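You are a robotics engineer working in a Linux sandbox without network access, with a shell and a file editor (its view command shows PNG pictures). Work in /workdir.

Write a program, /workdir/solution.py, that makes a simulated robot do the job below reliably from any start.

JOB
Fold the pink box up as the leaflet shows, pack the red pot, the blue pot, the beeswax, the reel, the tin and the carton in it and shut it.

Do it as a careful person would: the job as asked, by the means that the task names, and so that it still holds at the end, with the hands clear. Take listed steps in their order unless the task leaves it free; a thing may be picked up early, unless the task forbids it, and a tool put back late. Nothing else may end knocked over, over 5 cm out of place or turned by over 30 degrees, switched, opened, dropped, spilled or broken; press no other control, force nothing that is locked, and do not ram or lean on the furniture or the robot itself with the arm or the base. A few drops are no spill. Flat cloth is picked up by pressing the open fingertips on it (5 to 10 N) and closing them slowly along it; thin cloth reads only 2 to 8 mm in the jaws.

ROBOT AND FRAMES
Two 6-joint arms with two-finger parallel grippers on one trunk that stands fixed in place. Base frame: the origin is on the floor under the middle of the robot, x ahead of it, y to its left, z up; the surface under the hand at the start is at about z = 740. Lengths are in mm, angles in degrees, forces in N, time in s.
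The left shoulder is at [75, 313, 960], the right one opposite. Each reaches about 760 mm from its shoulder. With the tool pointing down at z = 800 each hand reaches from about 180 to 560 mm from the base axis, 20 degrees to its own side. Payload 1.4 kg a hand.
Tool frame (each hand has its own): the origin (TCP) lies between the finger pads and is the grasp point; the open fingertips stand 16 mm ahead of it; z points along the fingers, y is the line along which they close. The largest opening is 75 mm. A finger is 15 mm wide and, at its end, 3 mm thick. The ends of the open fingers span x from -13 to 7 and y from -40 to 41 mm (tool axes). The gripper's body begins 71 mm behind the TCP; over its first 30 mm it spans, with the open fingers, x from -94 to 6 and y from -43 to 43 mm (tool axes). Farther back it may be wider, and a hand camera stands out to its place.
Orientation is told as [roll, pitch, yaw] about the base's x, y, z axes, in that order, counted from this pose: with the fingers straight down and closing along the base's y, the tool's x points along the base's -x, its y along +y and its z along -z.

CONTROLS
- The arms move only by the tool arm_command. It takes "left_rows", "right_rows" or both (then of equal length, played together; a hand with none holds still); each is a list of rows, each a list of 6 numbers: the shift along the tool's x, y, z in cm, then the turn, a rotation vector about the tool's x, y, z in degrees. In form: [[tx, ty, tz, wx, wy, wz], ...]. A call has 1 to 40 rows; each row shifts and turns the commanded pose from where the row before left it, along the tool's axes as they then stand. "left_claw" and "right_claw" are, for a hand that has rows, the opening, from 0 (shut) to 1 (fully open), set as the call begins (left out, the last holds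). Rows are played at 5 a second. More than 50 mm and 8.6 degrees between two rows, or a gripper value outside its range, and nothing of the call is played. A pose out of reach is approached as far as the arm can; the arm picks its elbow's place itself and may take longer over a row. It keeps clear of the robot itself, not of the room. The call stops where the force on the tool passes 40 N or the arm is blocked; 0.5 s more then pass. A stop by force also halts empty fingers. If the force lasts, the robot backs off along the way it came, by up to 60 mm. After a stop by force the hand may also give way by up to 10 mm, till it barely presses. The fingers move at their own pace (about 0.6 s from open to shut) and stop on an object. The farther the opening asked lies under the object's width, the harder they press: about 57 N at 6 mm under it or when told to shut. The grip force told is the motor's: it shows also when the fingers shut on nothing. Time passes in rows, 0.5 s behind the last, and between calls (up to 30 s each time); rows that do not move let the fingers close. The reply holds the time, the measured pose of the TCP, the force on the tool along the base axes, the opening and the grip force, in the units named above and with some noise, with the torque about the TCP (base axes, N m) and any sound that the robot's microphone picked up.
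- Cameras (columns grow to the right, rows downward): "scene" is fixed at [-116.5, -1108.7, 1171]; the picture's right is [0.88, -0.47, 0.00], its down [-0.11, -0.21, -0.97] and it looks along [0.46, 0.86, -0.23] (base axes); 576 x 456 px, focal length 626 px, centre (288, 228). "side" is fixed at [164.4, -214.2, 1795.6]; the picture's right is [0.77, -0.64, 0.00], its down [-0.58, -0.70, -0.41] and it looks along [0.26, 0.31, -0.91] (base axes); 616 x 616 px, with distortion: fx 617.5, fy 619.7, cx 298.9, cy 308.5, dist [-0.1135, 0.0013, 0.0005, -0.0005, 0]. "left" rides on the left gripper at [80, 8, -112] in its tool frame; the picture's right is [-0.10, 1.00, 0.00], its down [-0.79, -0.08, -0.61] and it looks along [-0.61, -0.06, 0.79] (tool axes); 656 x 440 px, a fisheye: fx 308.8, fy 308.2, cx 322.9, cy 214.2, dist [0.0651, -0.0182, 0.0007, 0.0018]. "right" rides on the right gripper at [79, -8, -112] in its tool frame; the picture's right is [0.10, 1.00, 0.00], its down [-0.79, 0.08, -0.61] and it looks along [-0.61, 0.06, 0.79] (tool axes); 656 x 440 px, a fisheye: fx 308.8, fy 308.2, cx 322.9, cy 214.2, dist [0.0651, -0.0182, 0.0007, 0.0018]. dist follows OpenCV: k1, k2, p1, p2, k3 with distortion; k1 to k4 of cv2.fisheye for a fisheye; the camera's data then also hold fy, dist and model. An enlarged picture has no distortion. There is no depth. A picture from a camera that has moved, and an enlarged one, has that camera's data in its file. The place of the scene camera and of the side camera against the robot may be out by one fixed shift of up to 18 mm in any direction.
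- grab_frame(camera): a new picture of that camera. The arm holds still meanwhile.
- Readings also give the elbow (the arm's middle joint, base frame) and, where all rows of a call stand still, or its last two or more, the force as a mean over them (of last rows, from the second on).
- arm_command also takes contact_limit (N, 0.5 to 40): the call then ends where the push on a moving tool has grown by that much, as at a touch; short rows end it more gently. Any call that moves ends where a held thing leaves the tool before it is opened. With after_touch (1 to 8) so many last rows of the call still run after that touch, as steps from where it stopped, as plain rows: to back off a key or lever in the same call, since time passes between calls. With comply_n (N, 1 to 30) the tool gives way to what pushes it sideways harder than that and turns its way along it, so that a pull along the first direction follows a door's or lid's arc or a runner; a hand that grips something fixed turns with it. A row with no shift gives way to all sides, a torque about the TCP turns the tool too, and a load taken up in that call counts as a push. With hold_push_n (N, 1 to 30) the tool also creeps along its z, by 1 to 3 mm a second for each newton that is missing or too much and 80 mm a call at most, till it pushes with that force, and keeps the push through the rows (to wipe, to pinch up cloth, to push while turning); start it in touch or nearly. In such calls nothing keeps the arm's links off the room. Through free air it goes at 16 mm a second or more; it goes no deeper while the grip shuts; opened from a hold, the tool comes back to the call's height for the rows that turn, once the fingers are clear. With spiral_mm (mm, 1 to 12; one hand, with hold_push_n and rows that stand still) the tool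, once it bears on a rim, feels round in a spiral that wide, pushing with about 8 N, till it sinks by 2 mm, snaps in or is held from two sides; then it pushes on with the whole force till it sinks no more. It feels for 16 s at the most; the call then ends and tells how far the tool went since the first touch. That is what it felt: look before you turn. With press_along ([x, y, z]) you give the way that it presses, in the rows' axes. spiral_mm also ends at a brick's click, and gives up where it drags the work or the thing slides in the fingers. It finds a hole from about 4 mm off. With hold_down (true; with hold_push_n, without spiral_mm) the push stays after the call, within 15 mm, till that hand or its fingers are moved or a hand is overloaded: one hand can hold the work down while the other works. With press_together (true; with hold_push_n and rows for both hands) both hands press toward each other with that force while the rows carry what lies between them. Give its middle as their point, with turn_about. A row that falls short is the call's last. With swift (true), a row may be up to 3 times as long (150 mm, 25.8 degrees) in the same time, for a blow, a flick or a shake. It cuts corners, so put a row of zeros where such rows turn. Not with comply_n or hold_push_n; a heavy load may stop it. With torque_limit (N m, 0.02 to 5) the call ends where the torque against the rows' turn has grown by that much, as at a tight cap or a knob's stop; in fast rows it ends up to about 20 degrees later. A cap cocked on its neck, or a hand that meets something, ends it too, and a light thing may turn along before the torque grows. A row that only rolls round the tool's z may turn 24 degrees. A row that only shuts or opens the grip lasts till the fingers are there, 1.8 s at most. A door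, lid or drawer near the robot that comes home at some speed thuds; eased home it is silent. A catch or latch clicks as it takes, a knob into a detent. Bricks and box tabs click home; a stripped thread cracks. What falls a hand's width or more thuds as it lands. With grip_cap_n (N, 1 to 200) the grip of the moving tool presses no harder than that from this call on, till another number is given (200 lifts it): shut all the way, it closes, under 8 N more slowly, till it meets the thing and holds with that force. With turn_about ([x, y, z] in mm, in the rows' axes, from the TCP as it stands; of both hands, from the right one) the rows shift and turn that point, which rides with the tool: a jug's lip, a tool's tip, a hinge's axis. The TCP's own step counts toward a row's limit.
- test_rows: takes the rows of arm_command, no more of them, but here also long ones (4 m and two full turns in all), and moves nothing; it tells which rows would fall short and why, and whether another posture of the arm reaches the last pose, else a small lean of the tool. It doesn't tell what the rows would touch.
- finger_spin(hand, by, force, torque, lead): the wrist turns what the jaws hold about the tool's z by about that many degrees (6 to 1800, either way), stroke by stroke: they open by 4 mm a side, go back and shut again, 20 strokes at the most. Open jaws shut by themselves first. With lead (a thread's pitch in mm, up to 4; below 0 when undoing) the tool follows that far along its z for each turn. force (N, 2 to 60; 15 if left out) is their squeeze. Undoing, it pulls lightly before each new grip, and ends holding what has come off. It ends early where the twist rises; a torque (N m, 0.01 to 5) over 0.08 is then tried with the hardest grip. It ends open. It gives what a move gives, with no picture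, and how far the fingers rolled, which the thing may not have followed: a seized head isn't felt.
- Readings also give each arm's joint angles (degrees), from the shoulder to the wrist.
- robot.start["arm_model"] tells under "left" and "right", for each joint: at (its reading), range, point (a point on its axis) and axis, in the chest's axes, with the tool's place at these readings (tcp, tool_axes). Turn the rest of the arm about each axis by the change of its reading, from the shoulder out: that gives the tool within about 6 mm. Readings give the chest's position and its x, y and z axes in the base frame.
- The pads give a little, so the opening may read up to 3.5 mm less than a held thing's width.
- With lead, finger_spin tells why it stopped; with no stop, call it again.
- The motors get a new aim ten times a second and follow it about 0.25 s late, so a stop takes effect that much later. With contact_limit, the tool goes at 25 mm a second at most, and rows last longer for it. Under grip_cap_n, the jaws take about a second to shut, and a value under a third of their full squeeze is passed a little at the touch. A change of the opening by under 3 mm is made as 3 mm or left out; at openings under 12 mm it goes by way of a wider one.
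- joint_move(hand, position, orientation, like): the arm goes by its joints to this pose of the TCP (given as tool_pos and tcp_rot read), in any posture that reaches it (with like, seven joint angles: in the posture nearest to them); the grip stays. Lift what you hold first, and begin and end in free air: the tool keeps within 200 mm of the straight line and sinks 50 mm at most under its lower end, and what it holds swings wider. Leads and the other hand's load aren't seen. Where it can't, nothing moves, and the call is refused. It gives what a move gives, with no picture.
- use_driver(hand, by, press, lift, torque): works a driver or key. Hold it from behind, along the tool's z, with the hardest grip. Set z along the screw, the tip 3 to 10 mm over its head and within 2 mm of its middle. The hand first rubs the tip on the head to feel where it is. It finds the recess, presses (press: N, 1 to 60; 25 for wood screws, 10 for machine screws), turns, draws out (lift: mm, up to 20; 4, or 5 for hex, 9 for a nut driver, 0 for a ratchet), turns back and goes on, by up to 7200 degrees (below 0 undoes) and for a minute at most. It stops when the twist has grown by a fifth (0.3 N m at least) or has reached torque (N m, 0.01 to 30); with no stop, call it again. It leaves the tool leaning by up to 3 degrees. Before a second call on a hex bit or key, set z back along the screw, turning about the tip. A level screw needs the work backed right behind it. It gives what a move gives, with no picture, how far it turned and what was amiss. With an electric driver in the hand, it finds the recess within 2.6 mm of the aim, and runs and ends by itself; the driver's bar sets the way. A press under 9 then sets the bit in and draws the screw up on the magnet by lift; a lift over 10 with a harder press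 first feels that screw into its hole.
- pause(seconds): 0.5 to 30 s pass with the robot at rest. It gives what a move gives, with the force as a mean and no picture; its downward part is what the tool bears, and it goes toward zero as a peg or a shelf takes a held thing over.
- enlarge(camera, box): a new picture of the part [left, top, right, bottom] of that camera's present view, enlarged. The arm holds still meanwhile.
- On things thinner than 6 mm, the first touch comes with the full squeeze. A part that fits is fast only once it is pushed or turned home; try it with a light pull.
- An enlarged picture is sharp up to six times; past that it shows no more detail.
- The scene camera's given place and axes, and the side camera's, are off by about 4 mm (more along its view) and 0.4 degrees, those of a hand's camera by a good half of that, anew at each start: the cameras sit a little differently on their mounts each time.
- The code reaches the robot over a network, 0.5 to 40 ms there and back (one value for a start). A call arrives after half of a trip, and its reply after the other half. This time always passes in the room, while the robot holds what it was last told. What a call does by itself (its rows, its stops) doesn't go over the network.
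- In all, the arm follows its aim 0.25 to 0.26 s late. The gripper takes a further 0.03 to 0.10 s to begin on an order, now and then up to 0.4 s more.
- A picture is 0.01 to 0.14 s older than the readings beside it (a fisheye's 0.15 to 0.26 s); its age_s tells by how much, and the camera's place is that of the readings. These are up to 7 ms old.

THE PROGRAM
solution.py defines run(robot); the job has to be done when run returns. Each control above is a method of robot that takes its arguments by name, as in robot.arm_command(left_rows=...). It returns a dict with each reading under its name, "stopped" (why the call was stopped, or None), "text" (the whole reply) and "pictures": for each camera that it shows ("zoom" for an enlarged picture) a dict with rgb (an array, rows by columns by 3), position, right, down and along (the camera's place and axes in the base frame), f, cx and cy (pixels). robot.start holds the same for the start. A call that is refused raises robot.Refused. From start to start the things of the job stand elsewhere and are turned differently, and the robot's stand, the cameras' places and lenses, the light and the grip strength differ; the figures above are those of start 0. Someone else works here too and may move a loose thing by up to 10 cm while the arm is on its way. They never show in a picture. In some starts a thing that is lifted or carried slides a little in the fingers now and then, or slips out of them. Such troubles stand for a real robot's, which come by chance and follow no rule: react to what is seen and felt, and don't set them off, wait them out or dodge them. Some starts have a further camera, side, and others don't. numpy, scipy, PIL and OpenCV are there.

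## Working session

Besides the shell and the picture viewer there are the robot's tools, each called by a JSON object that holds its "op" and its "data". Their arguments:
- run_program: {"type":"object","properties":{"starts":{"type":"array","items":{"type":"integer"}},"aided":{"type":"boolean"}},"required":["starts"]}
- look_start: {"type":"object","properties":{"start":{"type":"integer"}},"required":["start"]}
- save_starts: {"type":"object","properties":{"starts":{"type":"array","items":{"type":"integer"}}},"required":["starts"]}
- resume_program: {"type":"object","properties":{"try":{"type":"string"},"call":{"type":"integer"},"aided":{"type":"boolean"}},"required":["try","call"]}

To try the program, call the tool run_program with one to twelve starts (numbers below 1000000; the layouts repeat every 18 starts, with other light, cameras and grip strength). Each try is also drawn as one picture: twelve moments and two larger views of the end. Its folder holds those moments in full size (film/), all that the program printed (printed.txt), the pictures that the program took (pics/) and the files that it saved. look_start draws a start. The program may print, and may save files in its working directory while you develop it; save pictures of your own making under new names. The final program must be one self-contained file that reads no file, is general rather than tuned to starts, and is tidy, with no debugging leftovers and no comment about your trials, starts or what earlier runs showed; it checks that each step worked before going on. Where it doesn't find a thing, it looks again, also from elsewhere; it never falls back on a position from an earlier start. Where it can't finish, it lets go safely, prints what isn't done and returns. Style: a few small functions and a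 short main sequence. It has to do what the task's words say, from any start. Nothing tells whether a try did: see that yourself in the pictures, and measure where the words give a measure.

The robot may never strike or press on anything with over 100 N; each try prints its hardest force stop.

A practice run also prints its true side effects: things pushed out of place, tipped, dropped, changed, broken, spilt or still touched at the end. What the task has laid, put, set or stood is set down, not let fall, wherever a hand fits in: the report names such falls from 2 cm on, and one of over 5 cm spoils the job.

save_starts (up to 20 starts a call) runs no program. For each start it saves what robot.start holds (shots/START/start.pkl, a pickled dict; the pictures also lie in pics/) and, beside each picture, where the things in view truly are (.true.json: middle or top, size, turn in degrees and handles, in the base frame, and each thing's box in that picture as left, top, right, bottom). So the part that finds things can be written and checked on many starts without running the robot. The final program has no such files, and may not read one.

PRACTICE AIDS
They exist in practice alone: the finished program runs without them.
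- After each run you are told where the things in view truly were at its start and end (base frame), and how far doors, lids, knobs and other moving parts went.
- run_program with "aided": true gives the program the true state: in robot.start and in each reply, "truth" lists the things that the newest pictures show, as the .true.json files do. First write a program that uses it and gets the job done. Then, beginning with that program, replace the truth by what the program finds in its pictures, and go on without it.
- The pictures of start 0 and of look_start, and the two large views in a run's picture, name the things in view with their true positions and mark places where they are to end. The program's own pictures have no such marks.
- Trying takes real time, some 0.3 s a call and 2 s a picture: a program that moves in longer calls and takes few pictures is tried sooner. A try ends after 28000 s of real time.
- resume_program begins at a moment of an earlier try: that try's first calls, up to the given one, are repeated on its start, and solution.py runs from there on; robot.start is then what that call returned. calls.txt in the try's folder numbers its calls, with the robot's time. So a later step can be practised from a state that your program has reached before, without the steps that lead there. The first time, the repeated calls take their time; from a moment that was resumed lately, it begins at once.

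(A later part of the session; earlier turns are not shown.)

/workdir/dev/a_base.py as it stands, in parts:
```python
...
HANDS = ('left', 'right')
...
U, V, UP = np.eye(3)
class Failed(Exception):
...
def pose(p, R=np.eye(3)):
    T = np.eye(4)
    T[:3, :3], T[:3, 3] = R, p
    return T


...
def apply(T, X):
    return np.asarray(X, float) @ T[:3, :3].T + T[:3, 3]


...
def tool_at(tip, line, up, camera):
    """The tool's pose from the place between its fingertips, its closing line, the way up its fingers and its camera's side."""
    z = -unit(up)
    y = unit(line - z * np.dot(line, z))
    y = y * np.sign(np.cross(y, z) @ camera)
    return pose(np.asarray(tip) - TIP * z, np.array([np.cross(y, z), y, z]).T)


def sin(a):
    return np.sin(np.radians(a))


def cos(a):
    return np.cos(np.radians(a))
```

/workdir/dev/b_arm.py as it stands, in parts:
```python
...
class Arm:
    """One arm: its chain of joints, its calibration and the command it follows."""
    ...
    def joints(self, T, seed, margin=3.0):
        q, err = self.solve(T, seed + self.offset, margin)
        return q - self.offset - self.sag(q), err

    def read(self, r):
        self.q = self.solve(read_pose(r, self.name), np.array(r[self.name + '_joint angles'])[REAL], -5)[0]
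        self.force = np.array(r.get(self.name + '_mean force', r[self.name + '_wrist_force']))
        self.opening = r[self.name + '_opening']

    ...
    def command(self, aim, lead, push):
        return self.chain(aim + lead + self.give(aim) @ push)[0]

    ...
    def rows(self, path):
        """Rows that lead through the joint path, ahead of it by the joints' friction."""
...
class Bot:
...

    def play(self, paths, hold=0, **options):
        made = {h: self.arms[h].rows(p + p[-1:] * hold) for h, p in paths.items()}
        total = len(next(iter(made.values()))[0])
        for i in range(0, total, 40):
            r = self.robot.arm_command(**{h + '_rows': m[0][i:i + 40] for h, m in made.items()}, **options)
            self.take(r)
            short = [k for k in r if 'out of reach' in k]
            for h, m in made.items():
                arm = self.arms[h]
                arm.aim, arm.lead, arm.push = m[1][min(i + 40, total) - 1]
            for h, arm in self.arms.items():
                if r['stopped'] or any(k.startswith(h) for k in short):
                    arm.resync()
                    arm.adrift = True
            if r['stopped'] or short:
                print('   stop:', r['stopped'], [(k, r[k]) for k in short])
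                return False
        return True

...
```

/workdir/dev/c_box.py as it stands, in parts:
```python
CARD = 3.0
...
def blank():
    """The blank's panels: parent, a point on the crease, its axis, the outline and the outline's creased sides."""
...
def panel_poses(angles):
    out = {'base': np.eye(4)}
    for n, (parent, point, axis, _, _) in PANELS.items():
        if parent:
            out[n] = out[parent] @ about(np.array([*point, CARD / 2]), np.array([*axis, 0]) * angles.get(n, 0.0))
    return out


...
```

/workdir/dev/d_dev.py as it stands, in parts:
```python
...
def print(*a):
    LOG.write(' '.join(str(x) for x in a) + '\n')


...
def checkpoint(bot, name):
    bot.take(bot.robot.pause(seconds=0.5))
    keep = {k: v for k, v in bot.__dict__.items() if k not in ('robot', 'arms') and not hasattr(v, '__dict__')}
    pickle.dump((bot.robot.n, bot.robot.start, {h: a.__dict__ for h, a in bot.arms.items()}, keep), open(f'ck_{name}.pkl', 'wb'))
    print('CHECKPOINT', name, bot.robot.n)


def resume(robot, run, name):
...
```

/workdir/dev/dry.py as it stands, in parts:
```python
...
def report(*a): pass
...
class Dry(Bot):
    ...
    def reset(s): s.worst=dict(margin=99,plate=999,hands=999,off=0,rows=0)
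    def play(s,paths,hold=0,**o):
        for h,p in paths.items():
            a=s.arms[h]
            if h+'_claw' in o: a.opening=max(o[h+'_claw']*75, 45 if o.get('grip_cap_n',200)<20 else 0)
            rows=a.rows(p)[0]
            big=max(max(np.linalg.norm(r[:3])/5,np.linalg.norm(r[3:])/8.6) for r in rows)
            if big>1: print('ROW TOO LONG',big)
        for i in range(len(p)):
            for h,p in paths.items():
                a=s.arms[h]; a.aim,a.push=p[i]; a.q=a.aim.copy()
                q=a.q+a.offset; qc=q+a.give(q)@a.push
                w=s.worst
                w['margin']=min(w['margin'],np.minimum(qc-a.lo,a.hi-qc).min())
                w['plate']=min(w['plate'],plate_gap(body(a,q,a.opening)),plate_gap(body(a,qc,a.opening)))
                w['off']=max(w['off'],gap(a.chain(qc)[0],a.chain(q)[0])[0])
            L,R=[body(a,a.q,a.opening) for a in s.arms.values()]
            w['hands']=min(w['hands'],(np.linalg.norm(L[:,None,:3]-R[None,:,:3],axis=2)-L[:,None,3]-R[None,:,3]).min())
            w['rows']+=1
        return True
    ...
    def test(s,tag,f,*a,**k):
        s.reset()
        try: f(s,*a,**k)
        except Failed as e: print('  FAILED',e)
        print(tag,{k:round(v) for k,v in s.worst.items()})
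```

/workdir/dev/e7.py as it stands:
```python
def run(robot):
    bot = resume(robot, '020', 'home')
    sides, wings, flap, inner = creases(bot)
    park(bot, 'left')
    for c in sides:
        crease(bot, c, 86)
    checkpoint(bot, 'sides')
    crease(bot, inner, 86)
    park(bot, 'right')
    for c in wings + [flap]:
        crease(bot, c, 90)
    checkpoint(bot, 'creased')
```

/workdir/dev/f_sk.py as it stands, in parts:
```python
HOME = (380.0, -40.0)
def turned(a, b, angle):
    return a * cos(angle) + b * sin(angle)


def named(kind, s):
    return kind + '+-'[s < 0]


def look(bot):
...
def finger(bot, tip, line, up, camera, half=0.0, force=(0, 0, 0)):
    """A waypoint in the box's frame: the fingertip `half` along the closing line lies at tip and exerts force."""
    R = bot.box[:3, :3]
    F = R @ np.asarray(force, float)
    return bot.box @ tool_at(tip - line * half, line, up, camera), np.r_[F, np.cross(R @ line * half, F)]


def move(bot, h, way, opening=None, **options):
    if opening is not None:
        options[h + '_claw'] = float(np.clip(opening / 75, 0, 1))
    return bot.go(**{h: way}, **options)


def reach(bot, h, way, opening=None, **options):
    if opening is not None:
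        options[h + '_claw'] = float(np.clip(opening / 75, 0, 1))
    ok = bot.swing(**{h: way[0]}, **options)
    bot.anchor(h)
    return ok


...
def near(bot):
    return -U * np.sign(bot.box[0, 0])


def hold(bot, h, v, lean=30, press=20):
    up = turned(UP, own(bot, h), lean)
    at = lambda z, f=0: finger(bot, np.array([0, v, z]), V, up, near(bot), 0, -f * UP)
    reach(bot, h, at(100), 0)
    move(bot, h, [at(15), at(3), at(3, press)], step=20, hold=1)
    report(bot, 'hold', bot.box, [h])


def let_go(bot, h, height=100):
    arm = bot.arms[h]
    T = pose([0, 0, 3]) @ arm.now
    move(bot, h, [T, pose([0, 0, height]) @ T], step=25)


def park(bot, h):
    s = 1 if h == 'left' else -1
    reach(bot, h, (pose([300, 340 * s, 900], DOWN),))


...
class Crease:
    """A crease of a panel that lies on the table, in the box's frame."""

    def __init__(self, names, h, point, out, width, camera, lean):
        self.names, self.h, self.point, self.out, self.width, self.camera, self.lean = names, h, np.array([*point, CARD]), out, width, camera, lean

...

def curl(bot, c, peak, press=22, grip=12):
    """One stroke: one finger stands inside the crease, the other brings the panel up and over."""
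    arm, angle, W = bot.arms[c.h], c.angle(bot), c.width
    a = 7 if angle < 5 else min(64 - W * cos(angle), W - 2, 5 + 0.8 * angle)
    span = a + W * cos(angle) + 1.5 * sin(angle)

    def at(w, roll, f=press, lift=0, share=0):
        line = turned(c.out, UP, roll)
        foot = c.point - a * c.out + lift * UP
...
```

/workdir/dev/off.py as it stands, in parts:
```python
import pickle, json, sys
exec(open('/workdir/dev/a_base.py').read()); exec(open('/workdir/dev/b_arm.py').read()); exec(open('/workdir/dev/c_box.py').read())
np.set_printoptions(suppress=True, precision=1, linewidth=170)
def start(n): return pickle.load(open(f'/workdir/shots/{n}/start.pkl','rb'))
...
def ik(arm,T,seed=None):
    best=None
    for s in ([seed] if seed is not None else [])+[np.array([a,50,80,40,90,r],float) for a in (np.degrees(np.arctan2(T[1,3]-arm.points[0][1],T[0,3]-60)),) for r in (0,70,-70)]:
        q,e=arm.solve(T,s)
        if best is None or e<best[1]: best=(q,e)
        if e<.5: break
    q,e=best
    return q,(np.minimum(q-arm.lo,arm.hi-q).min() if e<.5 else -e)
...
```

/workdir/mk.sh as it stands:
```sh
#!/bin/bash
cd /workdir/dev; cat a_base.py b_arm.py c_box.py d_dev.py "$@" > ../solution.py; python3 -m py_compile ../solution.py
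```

```bash
cd /workdir; python3 - <<'E'
s=open('dev/f_sk.py').read()
i=s.index('def curl(')
s=s[:i]+'''def curl(bot, c, peak, press=22):
    """One stroke: one finger stands inside the crease, the other brings the panel up and over."""
    arm, angle, W = bot.arms[c.h], c.angle(bot), c.width
    kind = 'pry' if angle < 34 else 'pinch' if angle < 58 else 'over'
    a = {'pry': 7 + angle / 4, 'pinch': 5, 'over': min(65 - W * cos(angle), W - 2)}[kind]
    span = a + W * cos(angle) + 1.5 * sin(angle)

    def at(w, roll, f=press, lift=0, share=0):
        line = turned(c.out, UP, roll)
        foot = c.point - a * c.out + lift * UP
        return finger(bot, foot + share * w * line, line, turned(UP, -c.out, roll), c.camera, (share - 0.5) * w, -f * UP)

    roll, wide = -3 if angle < 8 else -1, min(75, span + 10)
    reach(bot, c.h, at(wide, 8, 0, 70), wide, grip_cap_n=200)
    move(bot, c.h, [at(wide, 0, 0, 45), at(wide, roll, 0, 8), at(wide, roll, 4), at(wide, roll)], step=20)
    if kind == 'pry':
        move(bot, c.h, at(span - 2, roll), 0, hold=4, grip_cap_n=10 if angle < 15 else 8)
        report(bot, f'a={a:.0f}', bot.box, [c.h])
        for roll in (15, 30, c.lean):
            move(bot, c.h, at(arm.opening - 1, roll), turn=2.5)
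            report(bot, f'rolled {roll}', bot.box, [c.h])
            if arm.opening < W / 2:
                break
    elif kind == 'pinch':
        move(bot, c.h, [at(span - 2, roll), at(span - 4, roll), at(span - 6, roll), at(10, roll)], 0, step=5, hold=3, grip_cap_n=18)
        report(bot, f'pinch', bot.box, [c.h])
        roll = 35
        move(bot, c.h, at(arm.opening + 1, roll, 10), turn=4)
        report(bot, f'rolled {roll}', bot.box, [c.h])
    else:
        lean = min(42, peak - 95)
        r = a * sin(lean)
        for t in (90, 45 + 0.5 * (90 + lean), 90 + lean, 0.5 * (90 + lean + peak), peak):
            if t <= 90 + lean:
                roll, share = lean * (t - 75) / (15 + lean), 0
                w = a * cos(roll) + W * cos(t - roll) + 1.5
            else:
                x, z = a + r * cos(t) + 1.5 * sin(t), r * sin(t) - 1.5 * cos(t) - 1.5
                w, roll, share = np.hypot(x, z), np.degrees(np.arctan2(z, x)), 0.5
            move(bot, c.h, at(w, roll, share=share), w - 1, turn=3, hold=1, grip_cap_n=25)
            report(bot, f'a={a:.0f} t={t:.0f} w={w:.0f} r={roll:.0f}', bot.box, [c.h])
    w = arm.opening
    if kind != 'over':
        move(bot, c.h, at(w, roll / 3, 10), turn=5)
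        roll /= 3
    move(bot, c.h, at(0.5 * (w + wide), roll, 8), wide, grip_cap_n=200)
    move(bot, c.h, [at(wide, 0.5 * roll, 3), at(wide, 0, 0, 10), at(wide, 2, 0, 45), at(wide, 8, 0, 70)])


def crease(bot, c, goal):
    peak = goal / 0.6 + 10
    for _ in range(7):
        look(bot)
        if np.hypot(*(bot.box[:2, 3] - HOME)) > 45:
            raise Failed('drift')
        angle = c.angle(bot)
        if angle > goal - 4:
            return
        curl(bot, c, peak)
        if angle > 58:
            peak += 5


def creases(bot):
    f, b = bot.front, bot.back
    sides = [Crease([named('side', s)], f, (76.5 * s, -45), s * U, 48, -V, 48) for s in (1, -1)]
    wings = [Crease([named('wing', s)], b, (72.2 * s, 222), s * U, 40, V, 48) for s in (1, -1)]
    flap = Crease(['flap'], b, (0, 283), V, 39.6, near(bot), 48)
    inner = Crease(['top', 'inner'], f, (0, -129.5), -V, 53.2, near(bot), 48)
    return sides, wings, flap, inner
'''
open('dev/f_sk.py','w').write(s)
s=open('dev/dry.py').read()
s=s.replace("45 if o.get('grip_cap_n',200)<20 else 0","45 if o.get('grip_cap_n',200)<15 else 0")
open('dev/dry.py','w').write(s)
E
./mk.sh f_sk.py e7.py; cat > /tmp/t2.py <<'E'
exec(open('/workdir/dev/dry.py').read())
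for box in ((390,-56,5),):
  b=Dry(7,box)
  sides,wings,flap,inner=creases(b)
  for c in sides+[inner]+wings+[flap]:
    park(b,'left'); park(b,'right')
    for ang in (0,40,65):
        b.angles[c.names[0]]=ang
        b.test(f'{c.names} {ang}',curl,c,155)
E
python3 /tmp/t2.py
```

```text
['side+'] 0 {'margin': 21, 'plate': 86, 'hands': 294, 'off': 87, 'rows': 75}
['side+'] 40 {'margin': 23, 'plate': 121, 'hands': 293, 'off': 85, 'rows': 51}
['side+'] 65 {'margin': 29, 'plate': 71, 'hands': 290, 'off': 87, 'rows': 61}
  FAILED the right hand does not reach [ 322. -107.  770.] (84, [ 33.  75.  49.  85.  70. -70.])
['side-'] 0 {'margin': 31, 'plate': 27, 'hands': 282, 'off': 64, 'rows': 50}
ROW TOO LONG 1.6660697602238639
['side-'] 40 {'margin': 17, 'plate': 44, 'hands': 282, 'off': 56, 'rows': 54}
  FAILED the right hand does not reach [ 360. -104.  767.] (142, [ 32.  84.  25.  85.  73. -70.])
['side-'] 65 {'margin': 28, 'plate': 53, 'hands': 285, 'off': 68, 'rows': 30}
ROW TOO LONG 1.6349446809495052
['top', 'inner'] 0 {'margin': 27, 'plate': 107, 'hands': 297, 'off': 86, 'rows': 66}
['top', 'inner'] 40 {'margin': 32, 'plate': 106, 'hands': 321, 'off': 54, 'rows': 52}
['top', 'inner'] 65 {'margin': 26, 'plate': 104, 'hands': 272, 'off': 84, 'rows': 58}
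['wing+'] 0 {'margin': 32, 'plate': 66, 'hands': 348, 'off': 86, 'rows': 74}
['wing+'] 40 {'margin': 35, 'plate': 104, 'hands': 352, 'off': 70, 'rows': 51}
['wing+'] 65 {'margin': 34, 'plate': 58, 'hands': 341, 'off': 86, 'rows': 59}
['wing-'] 0 {'margin': 22, 'plate': 19, 'hands': 330, 'off': 86, 'rows': 74}
['wing-'] 40 {'margin': 27, 'plate': 34, 'hands': 332, 'off': 44, 'rows': 51}
['wing-'] 65 {'margin': 21, 'plate': 41, 'hands': 338, 'off': 86, 'rows': 59}
['flap'] 0 {'margin': 32, 'plate': 68, 'hands': 343, 'off': 82, 'rows': 65}
['flap'] 40 {'margin': 36, 'plate': 69, 'hands': 367, 'off': 43, 'rows': 50}
['flap'] 65 {'margin': 31, 'plate': 69, 'hands': 323, 'off': 79, 'rows': 59}
```

```bash
cd /workdir; cat > /tmp/t3.py <<'E'
exec(open('/workdir/dev/off.py').read())
s=start(7); A={h:Arm(s,h) for h in HANDS}
for h,cam in (('right',-V),('left',V)):
 for x in (300,320):
  for y in ((-170,-130,-100,-60,-20) if h=='right' else (20,140,180)):
   row=[]
   for tilt in (0,10,20,30):
    best=0
    for roll in range(10,75,2):
        o=-U; line=o*cos(roll)+UP*sin(roll); up=(UP*cos(roll)-o*sin(roll))*cos(tilt)+cam*sin(tilt)
        q,m=ik(A[h],tool_at(np.array([x,y,743.])+22*line,line,up,cam))
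        if m>3: best=roll
        else: break
    row.append(best)
   print(h,x,y,row)
print(A['right'].lo,A['right'].hi)
E
python3 /tmp/t3.py
```

```text
right 300 -170 [48, 50, 52, 54]
right 300 -130 [46, 50, 52, 56]
right 300 -100 [44, 48, 52, 56]
right 300 -60 [40, 46, 52, 56]
right 300 -20 [38, 44, 50, 56]
right 320 -170 [44, 48, 50, 52]
right 320 -130 [42, 46, 50, 52]
right 320 -100 [40, 46, 50, 54]
right 320 -60 [38, 44, 48, 54]
right 320 -20 [34, 40, 48, 54]
left 300 20 [38, 44, 50, 56]
left 300 140 [46, 50, 52, 56]
left 300 180 [48, 50, 52, 54]
left 320 20 [34, 40, 48, 54]
left 320 140 [44, 46, 50, 52]
left 320 180 [46, 48, 50, 52]
[-148.  -88.    2.  -88.    2. -118.] [173. 118. 175.  88. 178. 118.]
```

```bash
cd /workdir; python3 - <<'E'
s=open('dev/f_sk.py').read()
s=s.replace('''        foot = c.point - a * c.out + lift * UP
        return finger(bot, foot + share * w * line, line, turned(UP, -c.out, roll), c.camera, (share - 0.5) * w, -f * UP)
''','''        tilt = c.tilt * max(0, roll - 20) / 28
        foot = c.point - a * c.out + (lift + 4 * sin(tilt)) * UP
        return finger(bot, foot + share * w * line, line, turned(turned(UP, -c.out, roll), c.camera, tilt), c.camera, (share - 0.5) * w, -f * UP)
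''')
s=s.replace("camera, lean):\n        self.names","camera, lean, tilt=0):\n        self.tilt = tilt\n        self.names")
s=s.replace("s * U, 48, -V, 48) for","s * U, 48, -V, 47, 22 * (s < 0)) for").replace("s * U, 40, V, 48) for","s * U, 40, V, 47, 12 * (s < 0)) for")
open('dev/f_sk.py','w').write(s)
s=open('dev/b_arm.py').read()
s=s.replace('''        made = {h: self.arms[h].rows(p + p[-1:] * hold) for h, p in paths.items()}
''','''        paths = self.split(paths)
        made = {h: self.arms[h].rows(p + p[-1:] * hold) for h, p in paths.items()}
''')
s=s.replace('''    def play(self''','''    def split(self, paths):
        """The joint paths, with more steps where one would be too long for a row."""
        starts = {h: [(self.arms[h].aim, self.arms[h].push)] + p for h, p in paths.items()}
        poses = [[self.arms[h].command(q, 0, push) for q, push in p] for h, p in starts.items()]
        parts = np.ceil(np.max([[max(d / 36, a / 6.2, 0.1) for d, a in map(gap, p, p[1:])] for p in poses], 0)).astype(int)
        return {h: [(a[0] + (b[0] - a[0]) * t, a[1] + (b[1] - a[1]) * t) for a, b, n in zip(p, p[1:], parts) for t in np.arange(1, n + 1) / n]
                for h, p in starts.items()}

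    def play(self''')
open('dev/b_arm.py','w').write(s)
s=open('dev/dry.py').read()
s=s.replace("    def play(s,paths,hold=0,**o):\n","    def play(s,paths,hold=0,**o):\n        paths=s.split(paths)\n")
open('dev/dry.py','w').write(s)
E
./mk.sh f_sk.py e7.py; python3 /tmp/t2.py | grep -A1 -e side- -e ROW -e FAIL
```

```text
['side-'] 0 {'margin': 21, 'plate': 27, 'hands': 282, 'off': 86, 'rows': 79}
['side-'] 40 {'margin': 23, 'plate': 44, 'hands': 282, 'off': 56, 'rows': 53}
  FAILED the right hand does not reach [ 360. -109.  767.] (22, [ 25.  70.  56.  85.  60. -73.])
['side-'] 65 {'margin': 30, 'plate': 53, 'hands': 285, 'off': 68, 'rows': 30}
['top', 'inner'] 0 {'margin': 27, 'plate': 107, 'hands': 297, 'off': 86, 'rows': 67}
```

{"op": "resume_program", "data": {"try": "020_start7", "call": 22, "aided": true}}

```text
start 7: the program crashed; ended at 363 s after 232 calls; force stops 0; side effects: kit box front is still touched; kit box inner is still touched; picture: runs/025_start7/film.png
truly, at the start (base frame, mm): pink box middle [412.0, -73.0, 741.0], turned 14.0 degrees; red pot middle [551.0, 137.0, 751.0], turned 111.0 degrees; pink box inside top [412.0, -72.0, 743.0], turned 14.0 degrees; blue pot middle [646.0, 150.0, 751.0], turned 173.0 degrees; beeswax middle [608.0, -199.0, 749.0], turned 101.0 degrees; reel middle [554.0, 213.0, 750.0], turned -159.0 degrees; tin middle [645.0, -263.0, 749.0], turned -57.0 degrees; carton middle [617.0, -20.0, 750.0], turned -153.0 degrees; teal peg bar middle [436.0, -628.0, 753.0], turned -87.0 degrees; pink box left lid wing middle [275.0, 109.0, 741.0], turned to 0.0 degrees (shut 90.0, open 0.0); pink box lid middle [363.0, 127.0, 741.0], turned to 0.0 degrees (shut 90.0, open 0.0); pink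 peg bar middle [486.0, -632.0, 753.0], turned 88.0 degrees; pink box lid flap middle [341.0, 220.0, 741.0], turned to 0.0 degrees (shut 90.0, open 0.0); pink box right lid wing middle [451.0, 152.0, 741.0], turned to 0.0 degrees (shut 90.0, open 0.0); pink box left back ear middle [290.0, 5.0, 741.0], turned to 0.0 degrees (shut 90.0, open 0.0); pink peg bar middle [536.0, -628.0, 753.0], turned -89.0 degrees
truly, at the end (base frame, mm): pink box middle [367.0, 0.0, 742.0], turned 2.0 degrees; red pot middle [551.0, 137.0, 751.0], turned 111.0 degrees; pink box inside top [367.0, 2.0, 743.0], turned 2.0 degrees; blue pot middle [646.0, 150.0, 751.0], turned 173.0 degrees; beeswax middle [608.0, -199.0, 749.0], turned 101.0 degrees; reel middle [554.0, 213.0, 750.0], turned -159.0 degrees; tin middle [645.0, -263.0, 749.0], turned -57.0 degrees; carton middle [617.0, -20.0, 750.0], turned -153.0 degrees; pink box inner wall middle [371.0, -125.0, 768.0], turned to 71.8 degrees (shut 90.0, open 0.0); pink box front wall middle [370.0, -105.0, 741.0], turned to 0.2 degrees (shut 90.0, open 0.0); pink box wall top middle [371.0, -132.0, 744.0], turned to 42.0 degrees (shut 90.0, open 0.0); pink box left front ear middle [291.0, -109.0, 765.0], turned to 0.8 degrees (shut 90.0, open 0.0); pink box right front ear middle [456.0, -105.0, 764.0], turned to 0.9 degrees (shut 90.0, open 0.0); pink box left side middle [287.0, -2.0, 766.0], turned to 82.2 degrees (shut 90.0, open 0.0); pink box right side middle [453.0, 3.0, 764.0], turned to 66.5 degrees (shut 90.0, open 0.0); pink box lid flap middle [358.0, 302.0, 742.0], turned to 0.1 degrees (shut 90.0, open 0.0)
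truly, parts that move: pink box left lid wing turns from 90 (shut) to 0 (open) degrees: 0 at the start, 0 to 0 on the way, 0 at the end; pink box lid turns from 90 (shut) to 0 (open) degrees: 0 at the start, 0 to 0 on the way, 0 at the end; pink box lid flap turns from 90 (shut) to 0 (open) degrees: 0 at the start, 0 to 0.1 on the way, 0.1 at the end; pink box right lid wing turns from 90 (shut) to 0 (open) degrees: 0 at the start, 0 to 0.3 on the way, 0.3 at the end; pink box left back ear turns from 90 (shut) to 0 (open) degrees: 0 at the start, -13.8 to 1.1 on the way, 1 at the end; pink box front wall turns from 90 (shut) to 0 (open) degrees: 0 at the start, -1.7 to 2.1 on the way, 0.2 at the end; pink box wall top turns from 90 (shut) to 0 (open) degrees: 0.2 at the start, 0 to 48.5 on the way, 42 at the end; pink box inner wall turns from 90 (shut) to 0 (open) degrees: 0 at the start, 0 to 79.7 on the way, 71.8 at the end
Traceback (most recent call last):
  File "solution.py", line 737, in run
    crease(bot, inner, 86)
    ~~~~~~^^^^^^^^^^^^^^^^
  File "solution.py", line 718, in crease
    curl(bot, c, peak)
    ~~~~^^^^^^^^^^^^^^
  File "solution.py", line 699, in curl
    move(bot, c.h, at(w, roll, share=share), w - 1, turn=3, hold=1, grip_cap_n=25)
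    ~~~~^^^^^^^^^^^^^^^^^^^^^^^^^^^^^^^^^^^^^^^^^^^^^^^^^^^^^^^^^^^^^^^^^^^^^^^^^^
  File "solution.py", line 589, in move
    return bot.go(**{h: way}, **options)
           ~~~~~~^^^^^^^^^^^^^^^^^^^^^^^
  File "solution.py", line 265, in go
    return self.play(self.plan(ways, step, turn), **kw)
                     ~~~~~~~~~^^^^^^^^^^^^^^^^^^
  File "solution.py", line 231, in plan
    raise Failed(f'the {h} hand does not reach {B[:3, 3].round()} ({err:.0f}, {q.round()})')
<run_path>.Failed: the right hand does not reach [370. -88. 766.] (22, [ 42.  73.  49.  83. 118.  52.])
```

```bash
cd /workdir; cut -c1-130 runs/025_start7/log.txt | head -170
```

```text
   look t=35 (390.0, -56.0, 742.0, 5.0, 0) 
a=7 r (97,-44,-4) d(1,1,-6) F(-1,-1,-21) o51 | [391, -55, 741, 5] {}
rolled 15 r (95,-42,5) d(2,3,-4) F(-3,-1,-17) o50 | [391, -56, 741, 5] {'side+': 20}
rolled 30 r (77,-44,-0) d(-14,1,-16) F(-2,-2,-7) o0 | [392, -57, 742, 6] {'side+': 6}
   look t=55 (385.0, -56.0, 742.0, 5.0, 0) side+=6
a=9 r (97,-42,-4) d(2,3,-6) F(-1,-2,-21) o51 | [386, -56, 742, 5] {}
rolled 15 r (94,-41,5) d(2,4,-5) F(-3,-2,-16) o48 | [385, -56, 741, 5] {'side+': 27}
rolled 30 r (91,-40,11) d(3,5,-4) F(-2,-0,-11) o44 | [383, -56, 741, 5] {'side+': 40}
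rolled 47 r (83,-40,15) d(1,5,-4) F(-3,-1,-12) o42 | [381, -57, 741, 4] {'side+': 56}
   look t=74 (380.0, -57.0, 742.0, 4.0, 0) side+=24
a=13 r (88,-43,-4) d(-3,2,-6) F(-3,-2,-21) o57 | [379, -57, 741, 4] {'side+': 26}
rolled 15 r (87,-43,5) d(-3,2,-6) F(-2,-2,-20) o48 | [377, -56, 741, 4] {'side+': 46}
rolled 30 r (83,-42,10) d(-1,3,-5) F(-1,-2,-14) o41 | [372, -56, 741, 3] {'side+': 58}
rolled 47 r (77,-41,14) d(-0,4,-4) F(-1,-2,-13) o38 | [372, -56, 741, 3] {'side+': 78}
   look t=91 (371.0, -56.0, 741.0, 3.0, 0) front=1 side+=37
pinch r (78,-42,-3) d(1,3,-6) F(-3,-2,-21) o20 | [371, -56, 741, 3] {'side+': 74}
rolled 35 r (72,-42,1) d(-8,3,-8) F(-4,-4,-8) o3 | [368, -57, 742, 4] {'side+': 120}
   look t=107 (365.0, -57.0, 741.0, 3.0, 0) side+=62
a=42 t=90 w=52 r=11 r (54,-44,3) d(-6,1,-5) F(-1,-1,-22) o51 | [365, -57, 741, 3] {'side+': 93}
a=42 t=111 w=44 r=27 r (47,-44,8) d(-6,1,-4) F(-0,-2,-18) o43 | [365, -57, 741, 3] {'side+': 114}
a=42 t=132 w=33 r=42 r (41,-43,8) d(-6,2,-6) F(3,-2,-19) o32 | [365, -57, 741, 3] {'side+': 133}
a=42 t=143 w=27 r=39 r (44,-43,7) d(-0,2,-5) F(-0,-2,-11) o25 | [365, -57, 741, 3] {'side+': 138, 'fear+': -6, 'bear+': -6}
   stop: stopped in row 3 (right hand): the held thing left the tool; the commanded pose is now the measured one []
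a=42 t=153 w=22 r=35 r (56,-42,19) d(0,0,0) F(-0,0,-3) o19 | [362, -56, 741, 3] {'side+': 121}
   look t=125 (356.0, -54.0, 741.0, 2.0, 0) side+=77
a=46 t=90 w=56 r=11 r (53,-44,3) d(-5,2,-5) F(-2,-4,-22) o56 | [356, -54, 741, 2] {'side+': 91}
a=46 t=111 w=47 r=27 r (46,-43,9) d(-6,2,-5) F(-0,-1,-19) o48 | [356, -54, 741, 2] {'side+': 112}
a=46 t=132 w=36 r=42 r (37,-43,9) d(-7,2,-6) F(1,-2,-19) o35 | [356, -54, 741, 2] {'side+': 132}
a=46 t=145 w=28 r=39 r (41,-43,8) d(0,2,-4) F(-0,-1,-12) o26 | [357, -54, 741, 2] {'side+': 139, 'fear+': -10, 'bear+': -9}
   stop: stopped in row 5 (right hand): the held thing left the tool; the commanded pose is now the measured one []
a=46 t=158 w=21 r=32 r (54,-42,19) d(0,0,0) F(-0,-0,-1) o20 | [355, -54, 741, 2] {'side+': 122}
   look t=144 (349.0, -53.0, 741.0, 1.0, 0) side+=81
a=46 t=90 w=56 r=11 r (53,-44,4) d(-5,1,-5) F(-1,-2,-21) o55 | [350, -53, 741, 1] {'side+': 93}
a=46 t=111 w=47 r=27 r (45,-44,9) d(-7,1,-5) F(-1,-2,-20) o46 | [350, -53, 741, 1] {'side+': 114}
a=46 t=132 w=36 r=42 r (36,-44,9) d(-7,2,-6) F(3,-2,-20) o34 | [350, -53, 741, 1] {'side+': 134}
a=46 t=148 w=26 r=38 r (41,-43,7) d(1,2,-4) F(-0,-1,-12) o25 | [350, -53, 741, 1] {'side+': 141, 'fear+': -8, 'bear+': -9}
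a=46 t=163 w=19 r=27 r (44,-44,9) d(5,1,1) F(0,-1,-15) o19 | [350, -53, 741, 1] {'side+': 142, 'fear+': -12, 'bear+': -12}
   look t=164 (349.0, -53.0, 741.0, 1.0, 0) fear+=1 side+=83 bear+=1
   stop: None [('right hand out of reach, approached as far as the arm can', "row 13 (row 13: the arm would meet the robot's body;
   stop: None [('right hand out of reach, approached as far as the arm can', "row 7 (row 7: the arm would meet the robot's body; s
a=7 r (-101,-49,-1) d(0,0,0) F(1,1,-18) o54 | [348, -53, 741, 1] {}
rolled 15 r (-102,-54,2) d(-7,-9,-8) F(-0,-0,-36) o53 | [348, -53, 741, 1] {'side-': 22}
rolled 30 r (-97,-56,8) d(-5,-10,-8) F(-4,-1,-34) o51 | [348, -53, 741, 1] {'side-': 39}
rolled 47 r (-92,-57,13) d(-5,-12,-9) F(-7,0,-32) o46 | [348, -53, 741, 1] {'side-': 56}
   stop: stopped in row 6 (right hand): the held thing left the tool; the commanded pose is now the measured one []
   look t=185 (346.0, -54.0, 742.0, 0.0, 0) front=1 fear+=1 side+=83 side-=18 bear+=1
   stop: None [('right hand out of reach, approached as far as the arm can', "row 13 (row 13: the arm would meet the robot's body;
   stop: None [('right hand out of reach, approached as far as the arm can', "row 5 (row 5: the arm would meet the robot's body; s
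a=12 r (-98,-50,-0) d(0,0,0) F(1,-1,-17) o54 | [345, -54, 742, 0] {}
rolled 15 r (-99,-55,2) d(-8,-10,-8) F(-1,-1,-35) o50 | [345, -54, 741, 0] {'side-': 40}
rolled 30 r (-96,-55,7) d(-10,-10,-9) F(-5,-3,-34) o43 | [346, -53, 742, 0] {'side-': 59}
rolled 47 r (-88,-53,11) d(-9,-8,-9) F(-7,-1,-31) o40 | [346, -54, 742, 0] {'side-': 84}
   look t=204 (346.0, -54.0, 741.0, 0.0, 0) front=1 fear+=1 side+=83 side-=37 bear+=1
pinch r (-84,-50,1) d(-8,-5,-2) F(4,-2,-21) o17 | [345, -54, 741, 0] {'side-': 73}
rolled 35 r (-66,-55,3) d(13,-10,-6) F(4,-0,-8) o3 | [360, -62, 747, -5] {'fear-': -2, 'side-': 116}
   look t=221 (357.0, -57.0, 742.0, -3.0, 0) front=1 top=1 fear+=1 side+=82 fear-=-1 side-=60 bear+=1
a=41 t=90 w=51 r=11 r (-62,-51,4) d(-2,-6,-4) F(1,-1,-21) o50 | [356, -57, 741, -3] {'side-': 88}
a=41 t=111 w=43 r=27 r (-55,-52,8) d(-1,-7,-5) F(2,1,-20) o41 | [356, -57, 741, -3] {'side-': 109}
a=41 t=132 w=32 r=42 r (-47,-55,8) d(0,-10,-7) F(2,-0,-19) o30 | [356, -57, 741, -3] {'side-': 130}
a=41 t=143 w=26 r=39 r (-47,-53,7) d(-2,-8,-5) F(-1,0,-17) o24 | [356, -57, 741, -3] {'fear-': -7, 'side-': 138, 'bear-': -7}
a=41 t=153 w=21 r=35 r (-50,-53,6) d(-7,-8,-4) F(-3,-2,-17) o21 | [356, -57, 741, -3] {'fear-': -10, 'side-': 139, 'bear-': -10}
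   look t=240 (359.0, -56.0, 742.0, -2.0, 0) front=1 top=1 fear+=1 side+=82 side-=76 bear+=1
a=46 t=90 w=56 r=11 r (-61,-50,5) d(-3,-5,-4) F(2,-1,-20) o56 | [358, -56, 741, -2] {'side-': 87}
a=46 t=111 w=47 r=27 r (-53,-51,9) d(-2,-6,-5) F(2,0,-20) o48 | [358, -56, 741, -2] {'side-': 108}
a=46 t=132 w=36 r=42 r (-43,-54,10) d(1,-9,-7) F(2,0,-20) o34 | [358, -56, 741, -2] {'side-': 131}
a=46 t=145 w=28 r=39 r (-44,-52,8) d(-3,-7,-5) F(-3,-0,-17) o27 | [358, -56, 741, -2] {'fear-': -9, 'side-': 139, 'bear-': -9}
a=46 t=158 w=21 r=32 r (-51,-52,5) d(-11,-7,-4) F(-1,-2,-16) o20 | [358, -56, 741, -2] {'fear-': -14, 'side-': 141, 'bear-': -14}
   look t=258 (364.0, -55.0, 742.0, -1.0, 0) top=1 fear+=1 side+=82 side-=80 bear+=1 bear-=1
a=46 t=90 w=56 r=11 r (-59,-50,4) d(-2,-5,-4) F(2,-0,-22) o54 | [363, -55, 741, -1] {'side-': 89}
a=46 t=111 w=47 r=27 r (-53,-52,9) d(-1,-7,-5) F(1,0,-19) o46 | [363, -55, 741, -1] {'side-': 110}
a=46 t=132 w=36 r=42 r (-44,-54,9) d(0,-9,-7) F(2,1,-20) o34 | [363, -55, 741, -1] {'side-': 131}
a=46 t=148 w=26 r=38 r (-46,-52,7) d(-5,-7,-5) F(-3,-1,-18) o25 | [363, -55, 741, -1] {'fear-': -9, 'side-': 140, 'bear-': -9}
a=46 t=163 w=19 r=27 r (-53,-52,5) d(-14,-7,-3) F(-2,-1,-16) o18 | [363, -55, 741, -1] {'fear-': -13, 'side-': 142, 'bear-': -14}
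   look t=278 (368.0, -54.0, 742.0, 0.0, 0) top=1 fear+=1 side+=82 fear-=1 side-=83 bear+=1 bear-=1
CHECKPOINT sides 196
   look t=279 (368.0, -54.0, 742.0, 0.0, 0) top=1 fear+=1 side+=82 fear-=1 side-=83 bear+=1 bear-=1
a=7 r (-3,-156,-3) d(-3,-5,-4) F(-0,1,-20) o61 | [368, -56, 741, 0] {}
rolled 15 r (-3,-153,7) d(-3,-1,-4) F(1,2,-20) o59 | [368, -56, 741, 0] {'inner': 12, 'top': 12}
rolled 30 r (-4,-149,11) d(-4,-1,-6) F(1,3,-15) o47 | [369, -52, 742, 0] {'inner': 19, 'top': 16}
rolled 48 r (5,-137,5) d(5,1,-15) F(-1,0,-16) o20 | [369, -49, 742, 0] {'inner': 7, 'side+': 55}
   look t=300 (368.0, -38.0, 742.0, 0.0, 0) front=-1 top=3 inner=6 fear+=1 side+=66 fear-=1 side-=82 bear+=1 bear-=1
a=9 r (-3,-154,-2) d(-3,-3,-5) F(-0,1,-20) o62 | [368, -39, 742, 0] {}
rolled 15 r (-4,-151,7) d(-3,-1,-4) F(2,1,-20) o58 | [368, -39, 742, 0] {'inner': 20, 'top': 12}
rolled 30 r (-4,-147,11) d(-4,-2,-6) F(1,1,-17) o47 | [368, -35, 742, 0] {'inner': 30, 'top': 15}
rolled 48 r (-7,-142,14) d(-7,-7,-6) F(3,4,-18) o42 | [368, -34, 742, 0] {'inner': 56, 'top': 7, 'side+': 63}
   look t=320 (367.0, -25.0, 742.0, 1.0, 0) front=-1 top=3 inner=26 fear+=1 side+=66 fear-=1 side-=82 bear+=1 bear-=1
a=14 r (-5,-147,-2) d(-5,-2,-5) F(0,1,-20) o62 | [368, -25, 742, 1] {}
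rolled 15 r (-5,-145,6) d(-5,-0,-5) F(1,-1,-20) o52 | [368, -25, 742, 1] {'inner': 44, 'top': 9}
rolled 30 r (-6,-142,10) d(-6,-4,-6) F(3,2,-19) o40 | [368, -19, 742, 1] {'inner': 55, 'top': 12}
rolled 48 r (-9,-136,12) d(-9,-8,-5) F(4,4,-17) o36 | [368, -18, 742, 1] {'inner': 80, 'top': 6, 'side+': 64}
   look t=338 (367.0, -8.0, 742.0, 1.0, 0) top=3 inner=39 fear+=1 side+=66 fear-=1 side-=82 bear+=1 bear-=1
pinch r (-4,-135,-2) d(-4,-5,-5) F(-0,2,-21) o21 | [367, -9, 741, 1] {'inner': 66, 'top': 13}
rolled 35 r (-5,-129,3) d(-5,4,-7) F(3,2,-7) o3 | [368, -5, 742, 1] {'inner': 78, 'top': 48}
   look t=353 (367.0, 1.0, 742.0, 2.0, 0) top=22 inner=42 fear+=1 side+=66 fear-=1 side-=82 bear+=1 bear-=1
a=41 t=90 w=52 r=11 r (-6,-116,4) d(-6,-2,-4) F(-0,-0,-20) o51 | [367, 1, 742, 2] {'inner': 60, 'top': 32}
a=41 t=111 w=43 r=27 r (-6,-109,8) d(-6,-1,-5) F(2,1,-19) o43 | [367, 0, 742, 2] {'inner': 72, 'top': 42}
```

```bash
cd /workdir; cat >> dev/f_sk.py <<'E'


def on_panel(bot, name, spot, up, camera, lift=0, **angles):
    """The tool's pose with the fingers on both faces of a panel, given on the flat blank."""
    T = panel_poses({**bot.angles, **angles})[name]
    R = T[:3, :3]
    return bot.box @ tool_at(apply(T, [*spot, CARD / 2]) + lift * R @ up, R[:, 2], R @ up, R @ camera)


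def turn_in(bot, h, name, spot, up, camera, peak):
    """Take a panel by its faces and turn it about its crease, which lies along the fingers."""
    at = lambda angle, lift=0: on_panel(bot, name, spot, up, camera, lift, **{name: angle})
    angle, rest = bot.angles[name], 0.6 * (peak - 10)
    reach(bot, h, (at(angle, 50),), 30, grip_cap_n=200)
    move(bot, h, at(angle), step=15)
    move(bot, h, at(angle), 0, hold=3)
    report(bot, 'pinched', bot.box, [h])
    for a, b in ((angle, 90), (90, peak), (peak, rest)):
        move(bot, h, [at(t) for t in np.linspace(a, b, int(abs(b - a) / 6) + 2)[1:]], hold=1)
        report(bot, f'turned {b:.0f}', bot.box, [h])
    move(bot, h, at(rest), 24, hold=1)
    move(bot, h, at(rest, 50), step=15)


def fold_ears(bot):
    for kind, h, other, d in (('fear', bot.front, bot.back, -1), ('bear', bot.back, bot.front, 1)):
        park(bot, h)
        hold(bot, other, -d * 112)
        for s in (1, -1):
            look(bot)
            far = s * U @ near(bot) < 0
            turn_in(bot, h, named(kind, s), (s * 107, d * 120), s * U, d * V * (1 if far else -1), 155)
        park(bot, h)
        let_go(bot, other)
    look(bot)
E
cat > dev/e7.py <<'E'
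def run(robot):
    bot = resume(robot, '025', 'sides')
    fold_ears(bot)
    checkpoint(bot, 'ears')
E
./mk.sh f_sk.py e7.py; cat > /tmp/t2.py <<'E'
exec(open('/workdir/dev/dry.py').read())
for box in ((368,-54,0),(390,-30,5),(380,-10,-5)):
  b=Dry(7,box,**{'side+':82,'side-':82})
  for kind, h, other, d in (('fear', b.front, b.back, -1), ('bear', b.back, b.front, 1)):
    for s in (1,-1):
      for cam in (1,-1):
        park(b,'left'); park(b,'right'); hold(b,other,-d*112)
        b.test(f'{box} {kind} {s} {cam}',turn_in,h,named(kind,s),(s*107,d*120),s*U,d*V*cam,155)
E
python3 /tmp/t2.py
```

```text
(368, -54, 0) fear 1 1 {'margin': 18, 'plate': 119, 'hands': 70, 'off': 0, 'rows': 65}
  FAILED the right hand does not reach [ 439. -172.  789.] (15, [ 12.  41.  94.  53.  88. 115.])
(368, -54, 0) fear 1 -1 {'margin': 17, 'plate': 117, 'hands': 139, 'off': 0, 'rows': 21}
  FAILED the right hand does not reach [ 323. -148.  793.] (9, [  40.   15.  138.   21.   95. -115.])
(368, -54, 0) fear -1 1 {'margin': 32, 'plate': 57, 'hands': 152, 'off': 0, 'rows': 21}
(368, -54, 0) fear -1 -1 {'margin': 5, 'plate': 31, 'hands': 77, 'off': 0, 'rows': 65}
(368, -54, 0) bear 1 1 {'margin': 3, 'plate': 124, 'hands': 70, 'off': 0, 'rows': 65}
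  FAILED the left hand does not reach [447.  66. 788.] (20, [ 25.  51.  76.  60.  87. 115.])
(368, -54, 0) bear 1 -1 {'margin': 4, 'plate': 119, 'hands': 139, 'off': 0, 'rows': 21}
  FAILED the left hand does not reach [326.  29. 793.] (19, [  54.   28.  117.   30.   97. -115.])
(368, -54, 0) bear -1 1 {'margin': 32, 'plate': 57, 'hands': 152, 'off': 0, 'rows': 21}
  FAILED the left hand does not reach [278.  66. 837.] (66, [ 44.   8. 131.  35.  96. 115.])
(368, -54, 0) bear -1 -1 {'margin': 99, 'plate': 999, 'hands': 999, 'off': 0, 'rows': 0}
(390, -30, 5) fear 1 1 {'margin': 6, 'plate': 122, 'hands': 70, 'off': 0, 'rows': 65}
  FAILED the right hand does not reach [ 471. -142.  789.] (8, [ 15.  50.  78.  60.  89. 115.])
(390, -30, 5) fear 1 -1 {'margin': 13, 'plate': 120, 'hands': 139, 'off': 0, 'rows': 20}
  FAILED the right hand does not reach [ 352. -132.  793.] (12, [  39.   20.  130.   23.   94. -115.])
(390, -30, 5) fear -1 1 {'margin': 32, 'plate': 82, 'hands': 152, 'off': 0, 'rows': 21}
(390, -30, 5) fear -1 -1 {'margin': 10, 'plate': 60, 'hands': 77, 'off': 0, 'rows': 64}
(390, -30, 5) bear 1 1 {'margin': 5, 'plate': 123, 'hands': 70, 'off': 0, 'rows': 64}
  FAILED the left hand does not reach [458.  96. 788.] (23, [ 21.  50.  78.  59.  86. 115.])
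(390, -30, 5) bear 1 -1 {'margin': 3, 'plate': 119, 'hands': 139, 'off': 0, 'rows': 21}
  FAILED the left hand does not reach [341.  49. 793.] (14, [  51.   28.  117.   30.   97. -115.])
(390, -30, 5) bear -1 1 {'margin': 32, 'plate': 69, 'hands': 152, 'off': 0, 'rows': 20}
  FAILED the left hand does not reach [290.  82. 837.] (72, [ 40.   8. 132.  35.  96. 115.])
(390, -30, 5) bear -1 -1 {'margin': 99, 'plate': 999, 'hands': 999, 'off': 0, 'rows': 0}
(380, -10, -5) fear 1 1 {'margin': 14, 'plate': 120, 'hands': 70, 'off': 0, 'rows': 64}
  FAILED the right hand does not reach [ 448. -136.  788.] (6, [ 16.  45.  87.  56.  87. 115.])
(380, -10, -5) fear 1 -1 {'margin': 7, 'plate': 117, 'hands': 139, 'off': 0, 'rows': 21}
  FAILED the right hand does not reach [330. -93. 793.] (6, [  47.   22.  127.   26.   96. -115.])
(380, -10, -5) fear -1 1 {'margin': 32, 'plate': 59, 'hands': 152, 'off': 0, 'rows': 20}
  FAILED the right hand does not reach [ 280. -122.  837.] (52, [ 35.   1. 139.  34.  95. 115.])
(380, -10, -5) fear -1 -1 {'margin': 99, 'plate': 999, 'hands': 999, 'off': 0, 'rows': 0}
(380, -10, -5) bear 1 1 {'margin': 3, 'plate': 123, 'hands': 70, 'off': 0, 'rows': 65}
  FAILED the left hand does not reach [465. 102. 789.] (5, [ 20.  52.  74.  62.  88. 115.])
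(380, -10, -5) bear 1 -1 {'margin': 13, 'plate': 121, 'hands': 139, 'off': 0, 'rows': 20}
  FAILED the left hand does not reach [343.  88. 793.] (8, [  46.   23.  125.   26.   95. -115.])
(380, -10, -5) bear -1 1 {'margin': 32, 'plate': 72, 'hands': 152, 'off': 0, 'rows': 21}
  FAILED the left hand does not reach [301. 117. 837.] (5, [ 32.   6. 134.  33.  94. 115.])
(380, -10, -5) bear -1 -1 {'margin': 99, 'plate': 999, 'hands': 999, 'off': 0, 'rows': 0}
```

```bash
cd /workdir; python3 - <<'E'
s=open('dev/f_sk.py').read()
i=s.index('def turn_in('); j=s.index('def fold_ears(')
s=s[:i]+'''def reaches(bot, h, T, margin=6):
    arm = bot.arms[h]
    out = T[:2, 3] - arm.points[0][:2]
    seed = np.array([np.degrees(np.arctan2(out[1], out[0])), 45, 85, 50, 90, 0])
    return arm.joints(T, seed, margin)[1] < 1


def turn_in(bot, h, name, spot, up, camera, peak):
    """Take a panel by its faces and turn it about its crease, which lies along the fingers."""
    at = lambda angle, lift=0: on_panel(bot, name, spot, up, camera, lift, **{name: angle})
    angle, rest = bot.angles[name], 0.6 * (peak - 10)
    first = next((t for t in angle + np.arange(0, 45, 5) if reaches(bot, h, at(t)) and reaches(bot, h, at(t, 45))), angle)
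    askew = lambda lift: pose(at(angle, lift)[:3, 3], at(first)[:3, :3])
    reach(bot, h, (askew(45),), 30, grip_cap_n=200)
    move(bot, h, [askew(0), at(first)], step=15)
    move(bot, h, at(first), 0, hold=3)
    report(bot, f'pinched {first:.0f}', bot.box, [h])
    for a, b in ((first, 90), (90, peak), (peak, rest)):
        move(bot, h, [at(t) for t in np.linspace(a, b, int(abs(b - a) / 6) + 2)[1:]], hold=1)
        report(bot, f'turned {b:.0f}', bot.box, [h])
    move(bot, h, at(rest), 24, hold=1)
    move(bot, h, at(rest, 45), step=15)


'''+s[j:]
open('dev/f_sk.py','w').write(s)
E
./mk.sh f_sk.py e7.py; cat > /tmp/t2.py <<'E'
exec(open('/workdir/dev/dry.py').read())
for box in ((368,-54,0),(390,-30,8),(380,-10,-8)):
  b=Dry(7,box,**{'side+':82,'side-':82})
  b.test(f'{box}',fold_ears)
E
python3 /tmp/t2.py
```

```text
(368, -54, 0) {'margin': 4, 'plate': 31, 'hands': 70, 'off': 80, 'rows': 370}
(390, -30, 8) {'margin': 5, 'plate': 42, 'hands': 70, 'off': 81, 'rows': 369}
  FAILED the left hand does not reach [485.  96. 832.] (9, [ 30.  68.  32.  85.  87. -69.])
(380, -10, -8) {'margin': 5, 'plate': 32, 'hands': 70, 'off': 72, 'rows': 213}
```

{"op": "resume_program", "data": {"try": "025_start7", "call": 196, "aided": true}}

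```text
start 7: the program ran to its end; ended at 389 s after 64 calls; force stops 0; side effects: none; picture: runs/026_start7/film.png
truly, at the start (base frame, mm): pink box middle [412.0, -73.0, 741.0], turned 14.0 degrees; red pot middle [551.0, 137.0, 751.0], turned 111.0 degrees; pink box inside top [412.0, -72.0, 743.0], turned 14.0 degrees; blue pot middle [646.0, 150.0, 751.0], turned 173.0 degrees; beeswax middle [608.0, -199.0, 749.0], turned 101.0 degrees; reel middle [554.0, 213.0, 750.0], turned -159.0 degrees; tin middle [645.0, -263.0, 749.0], turned -57.0 degrees; carton middle [617.0, -20.0, 750.0], turned -153.0 degrees; teal peg bar middle [436.0, -628.0, 753.0], turned -87.0 degrees; pink box left lid wing middle [275.0, 109.0, 741.0], turned to 0.0 degrees (shut 90.0, open 0.0); pink box lid middle [363.0, 127.0, 741.0], turned to 0.0 degrees (shut 90.0, open 0.0); pink peg bar middle [486.0, -632.0, 753.0], turned 88.0 degrees; pink box lid flap middle [341.0, 220.0, 741.0], turned to 0.0 degrees (shut 90.0, open 0.0); pink box right lid wing middle [451.0, 152.0, 741.0], turned to 0.0 degrees (shut 90.0, open 0.0); pink box left back ear middle [290.0, 5.0, 741.0], turned to 0.0 degrees (shut 90.0, open 0.0); pink peg bar middle [536.0, -628.0, 753.0], turned -89.0 degrees
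truly, at the end (base frame, mm): pink box middle [367.0, -53.0, 742.0], turned 0.0 degrees; red pot middle [551.0, 137.0, 751.0], turned 111.0 degrees; pink box inside top [367.0, -51.0, 743.0], turned 0.0 degrees; blue pot middle [646.0, 150.0, 751.0], turned 173.0 degrees; beeswax middle [608.0, -199.0, 749.0], turned 101.0 degrees; reel middle [554.0, 213.0, 750.0], turned -159.0 degrees; tin middle [645.0, -263.0, 749.0], turned -57.0 degrees; carton middle [617.0, -20.0, 750.0], turned -153.0 degrees; pink box left front ear middle [316.0, -137.0, 770.0], turned to 79.2 degrees (shut 90.0, open 0.0); pink box right front ear middle [419.0, -136.0, 770.0], turned to 80.1 degrees (shut 90.0, open 0.0); pink box front wall middle [368.0, -159.0, 741.0], turned to 0.0 degrees (shut 90.0, open 0.0); pink box wall top middle [368.0, -186.0, 742.0], turned to 0.9 degrees (shut 90.0, open 0.0); pink box inner wall middle [368.0, -213.0, 742.0], turned to -0.0 degrees (shut 90.0, open 0.0); pink box left side middle [287.0, -53.0, 765.0], turned to 81.0 degrees (shut 90.0, open 0.0); pink box right side middle [447.0, -53.0, 765.0], turned to 81.5 degrees (shut 90.0, open 0.0); pink box lid flap middle [366.0, 249.0, 742.0], turned to 0.1 degrees (shut 90.0, open 0.0)
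truly, parts that move: pink box left lid wing turns from 90 (shut) to 0 (open) degrees: 0 at the start, 0 to 0.2 on the way, 0.2 at the end; pink box lid turns from 90 (shut) to 0 (open) degrees: 0 at the start, 0 to 0.2 on the way, 0 at the end; pink box lid flap turns from 90 (shut) to 0 (open) degrees: 0 at the start, 0 to 0.1 on the way, 0.1 at the end; pink box right lid wing turns from 90 (shut) to 0 (open) degrees: 0 at the start, 0 to 0.3 on the way, 0.3 at the end; pink box left back ear turns from 90 (shut) to 0 (open) degrees: 0 at the start, -13.8 to 155 on the way, 79.9 at the end; pink box front wall turns from 90 (shut) to 0 (open) degrees: 0 at the start, -0.1 to 2.1 on the way, 0 at the end; pink box wall top turns from 90 (shut) to 0 (open) degrees: 0.2 at the start, 0 to 1.3 on the way, 0.9 at the end; pink box inner wall turns from 90 (shut) to 0 (open) degrees: 0 at the start, 0 to 0 on the way, -0 at the end
```

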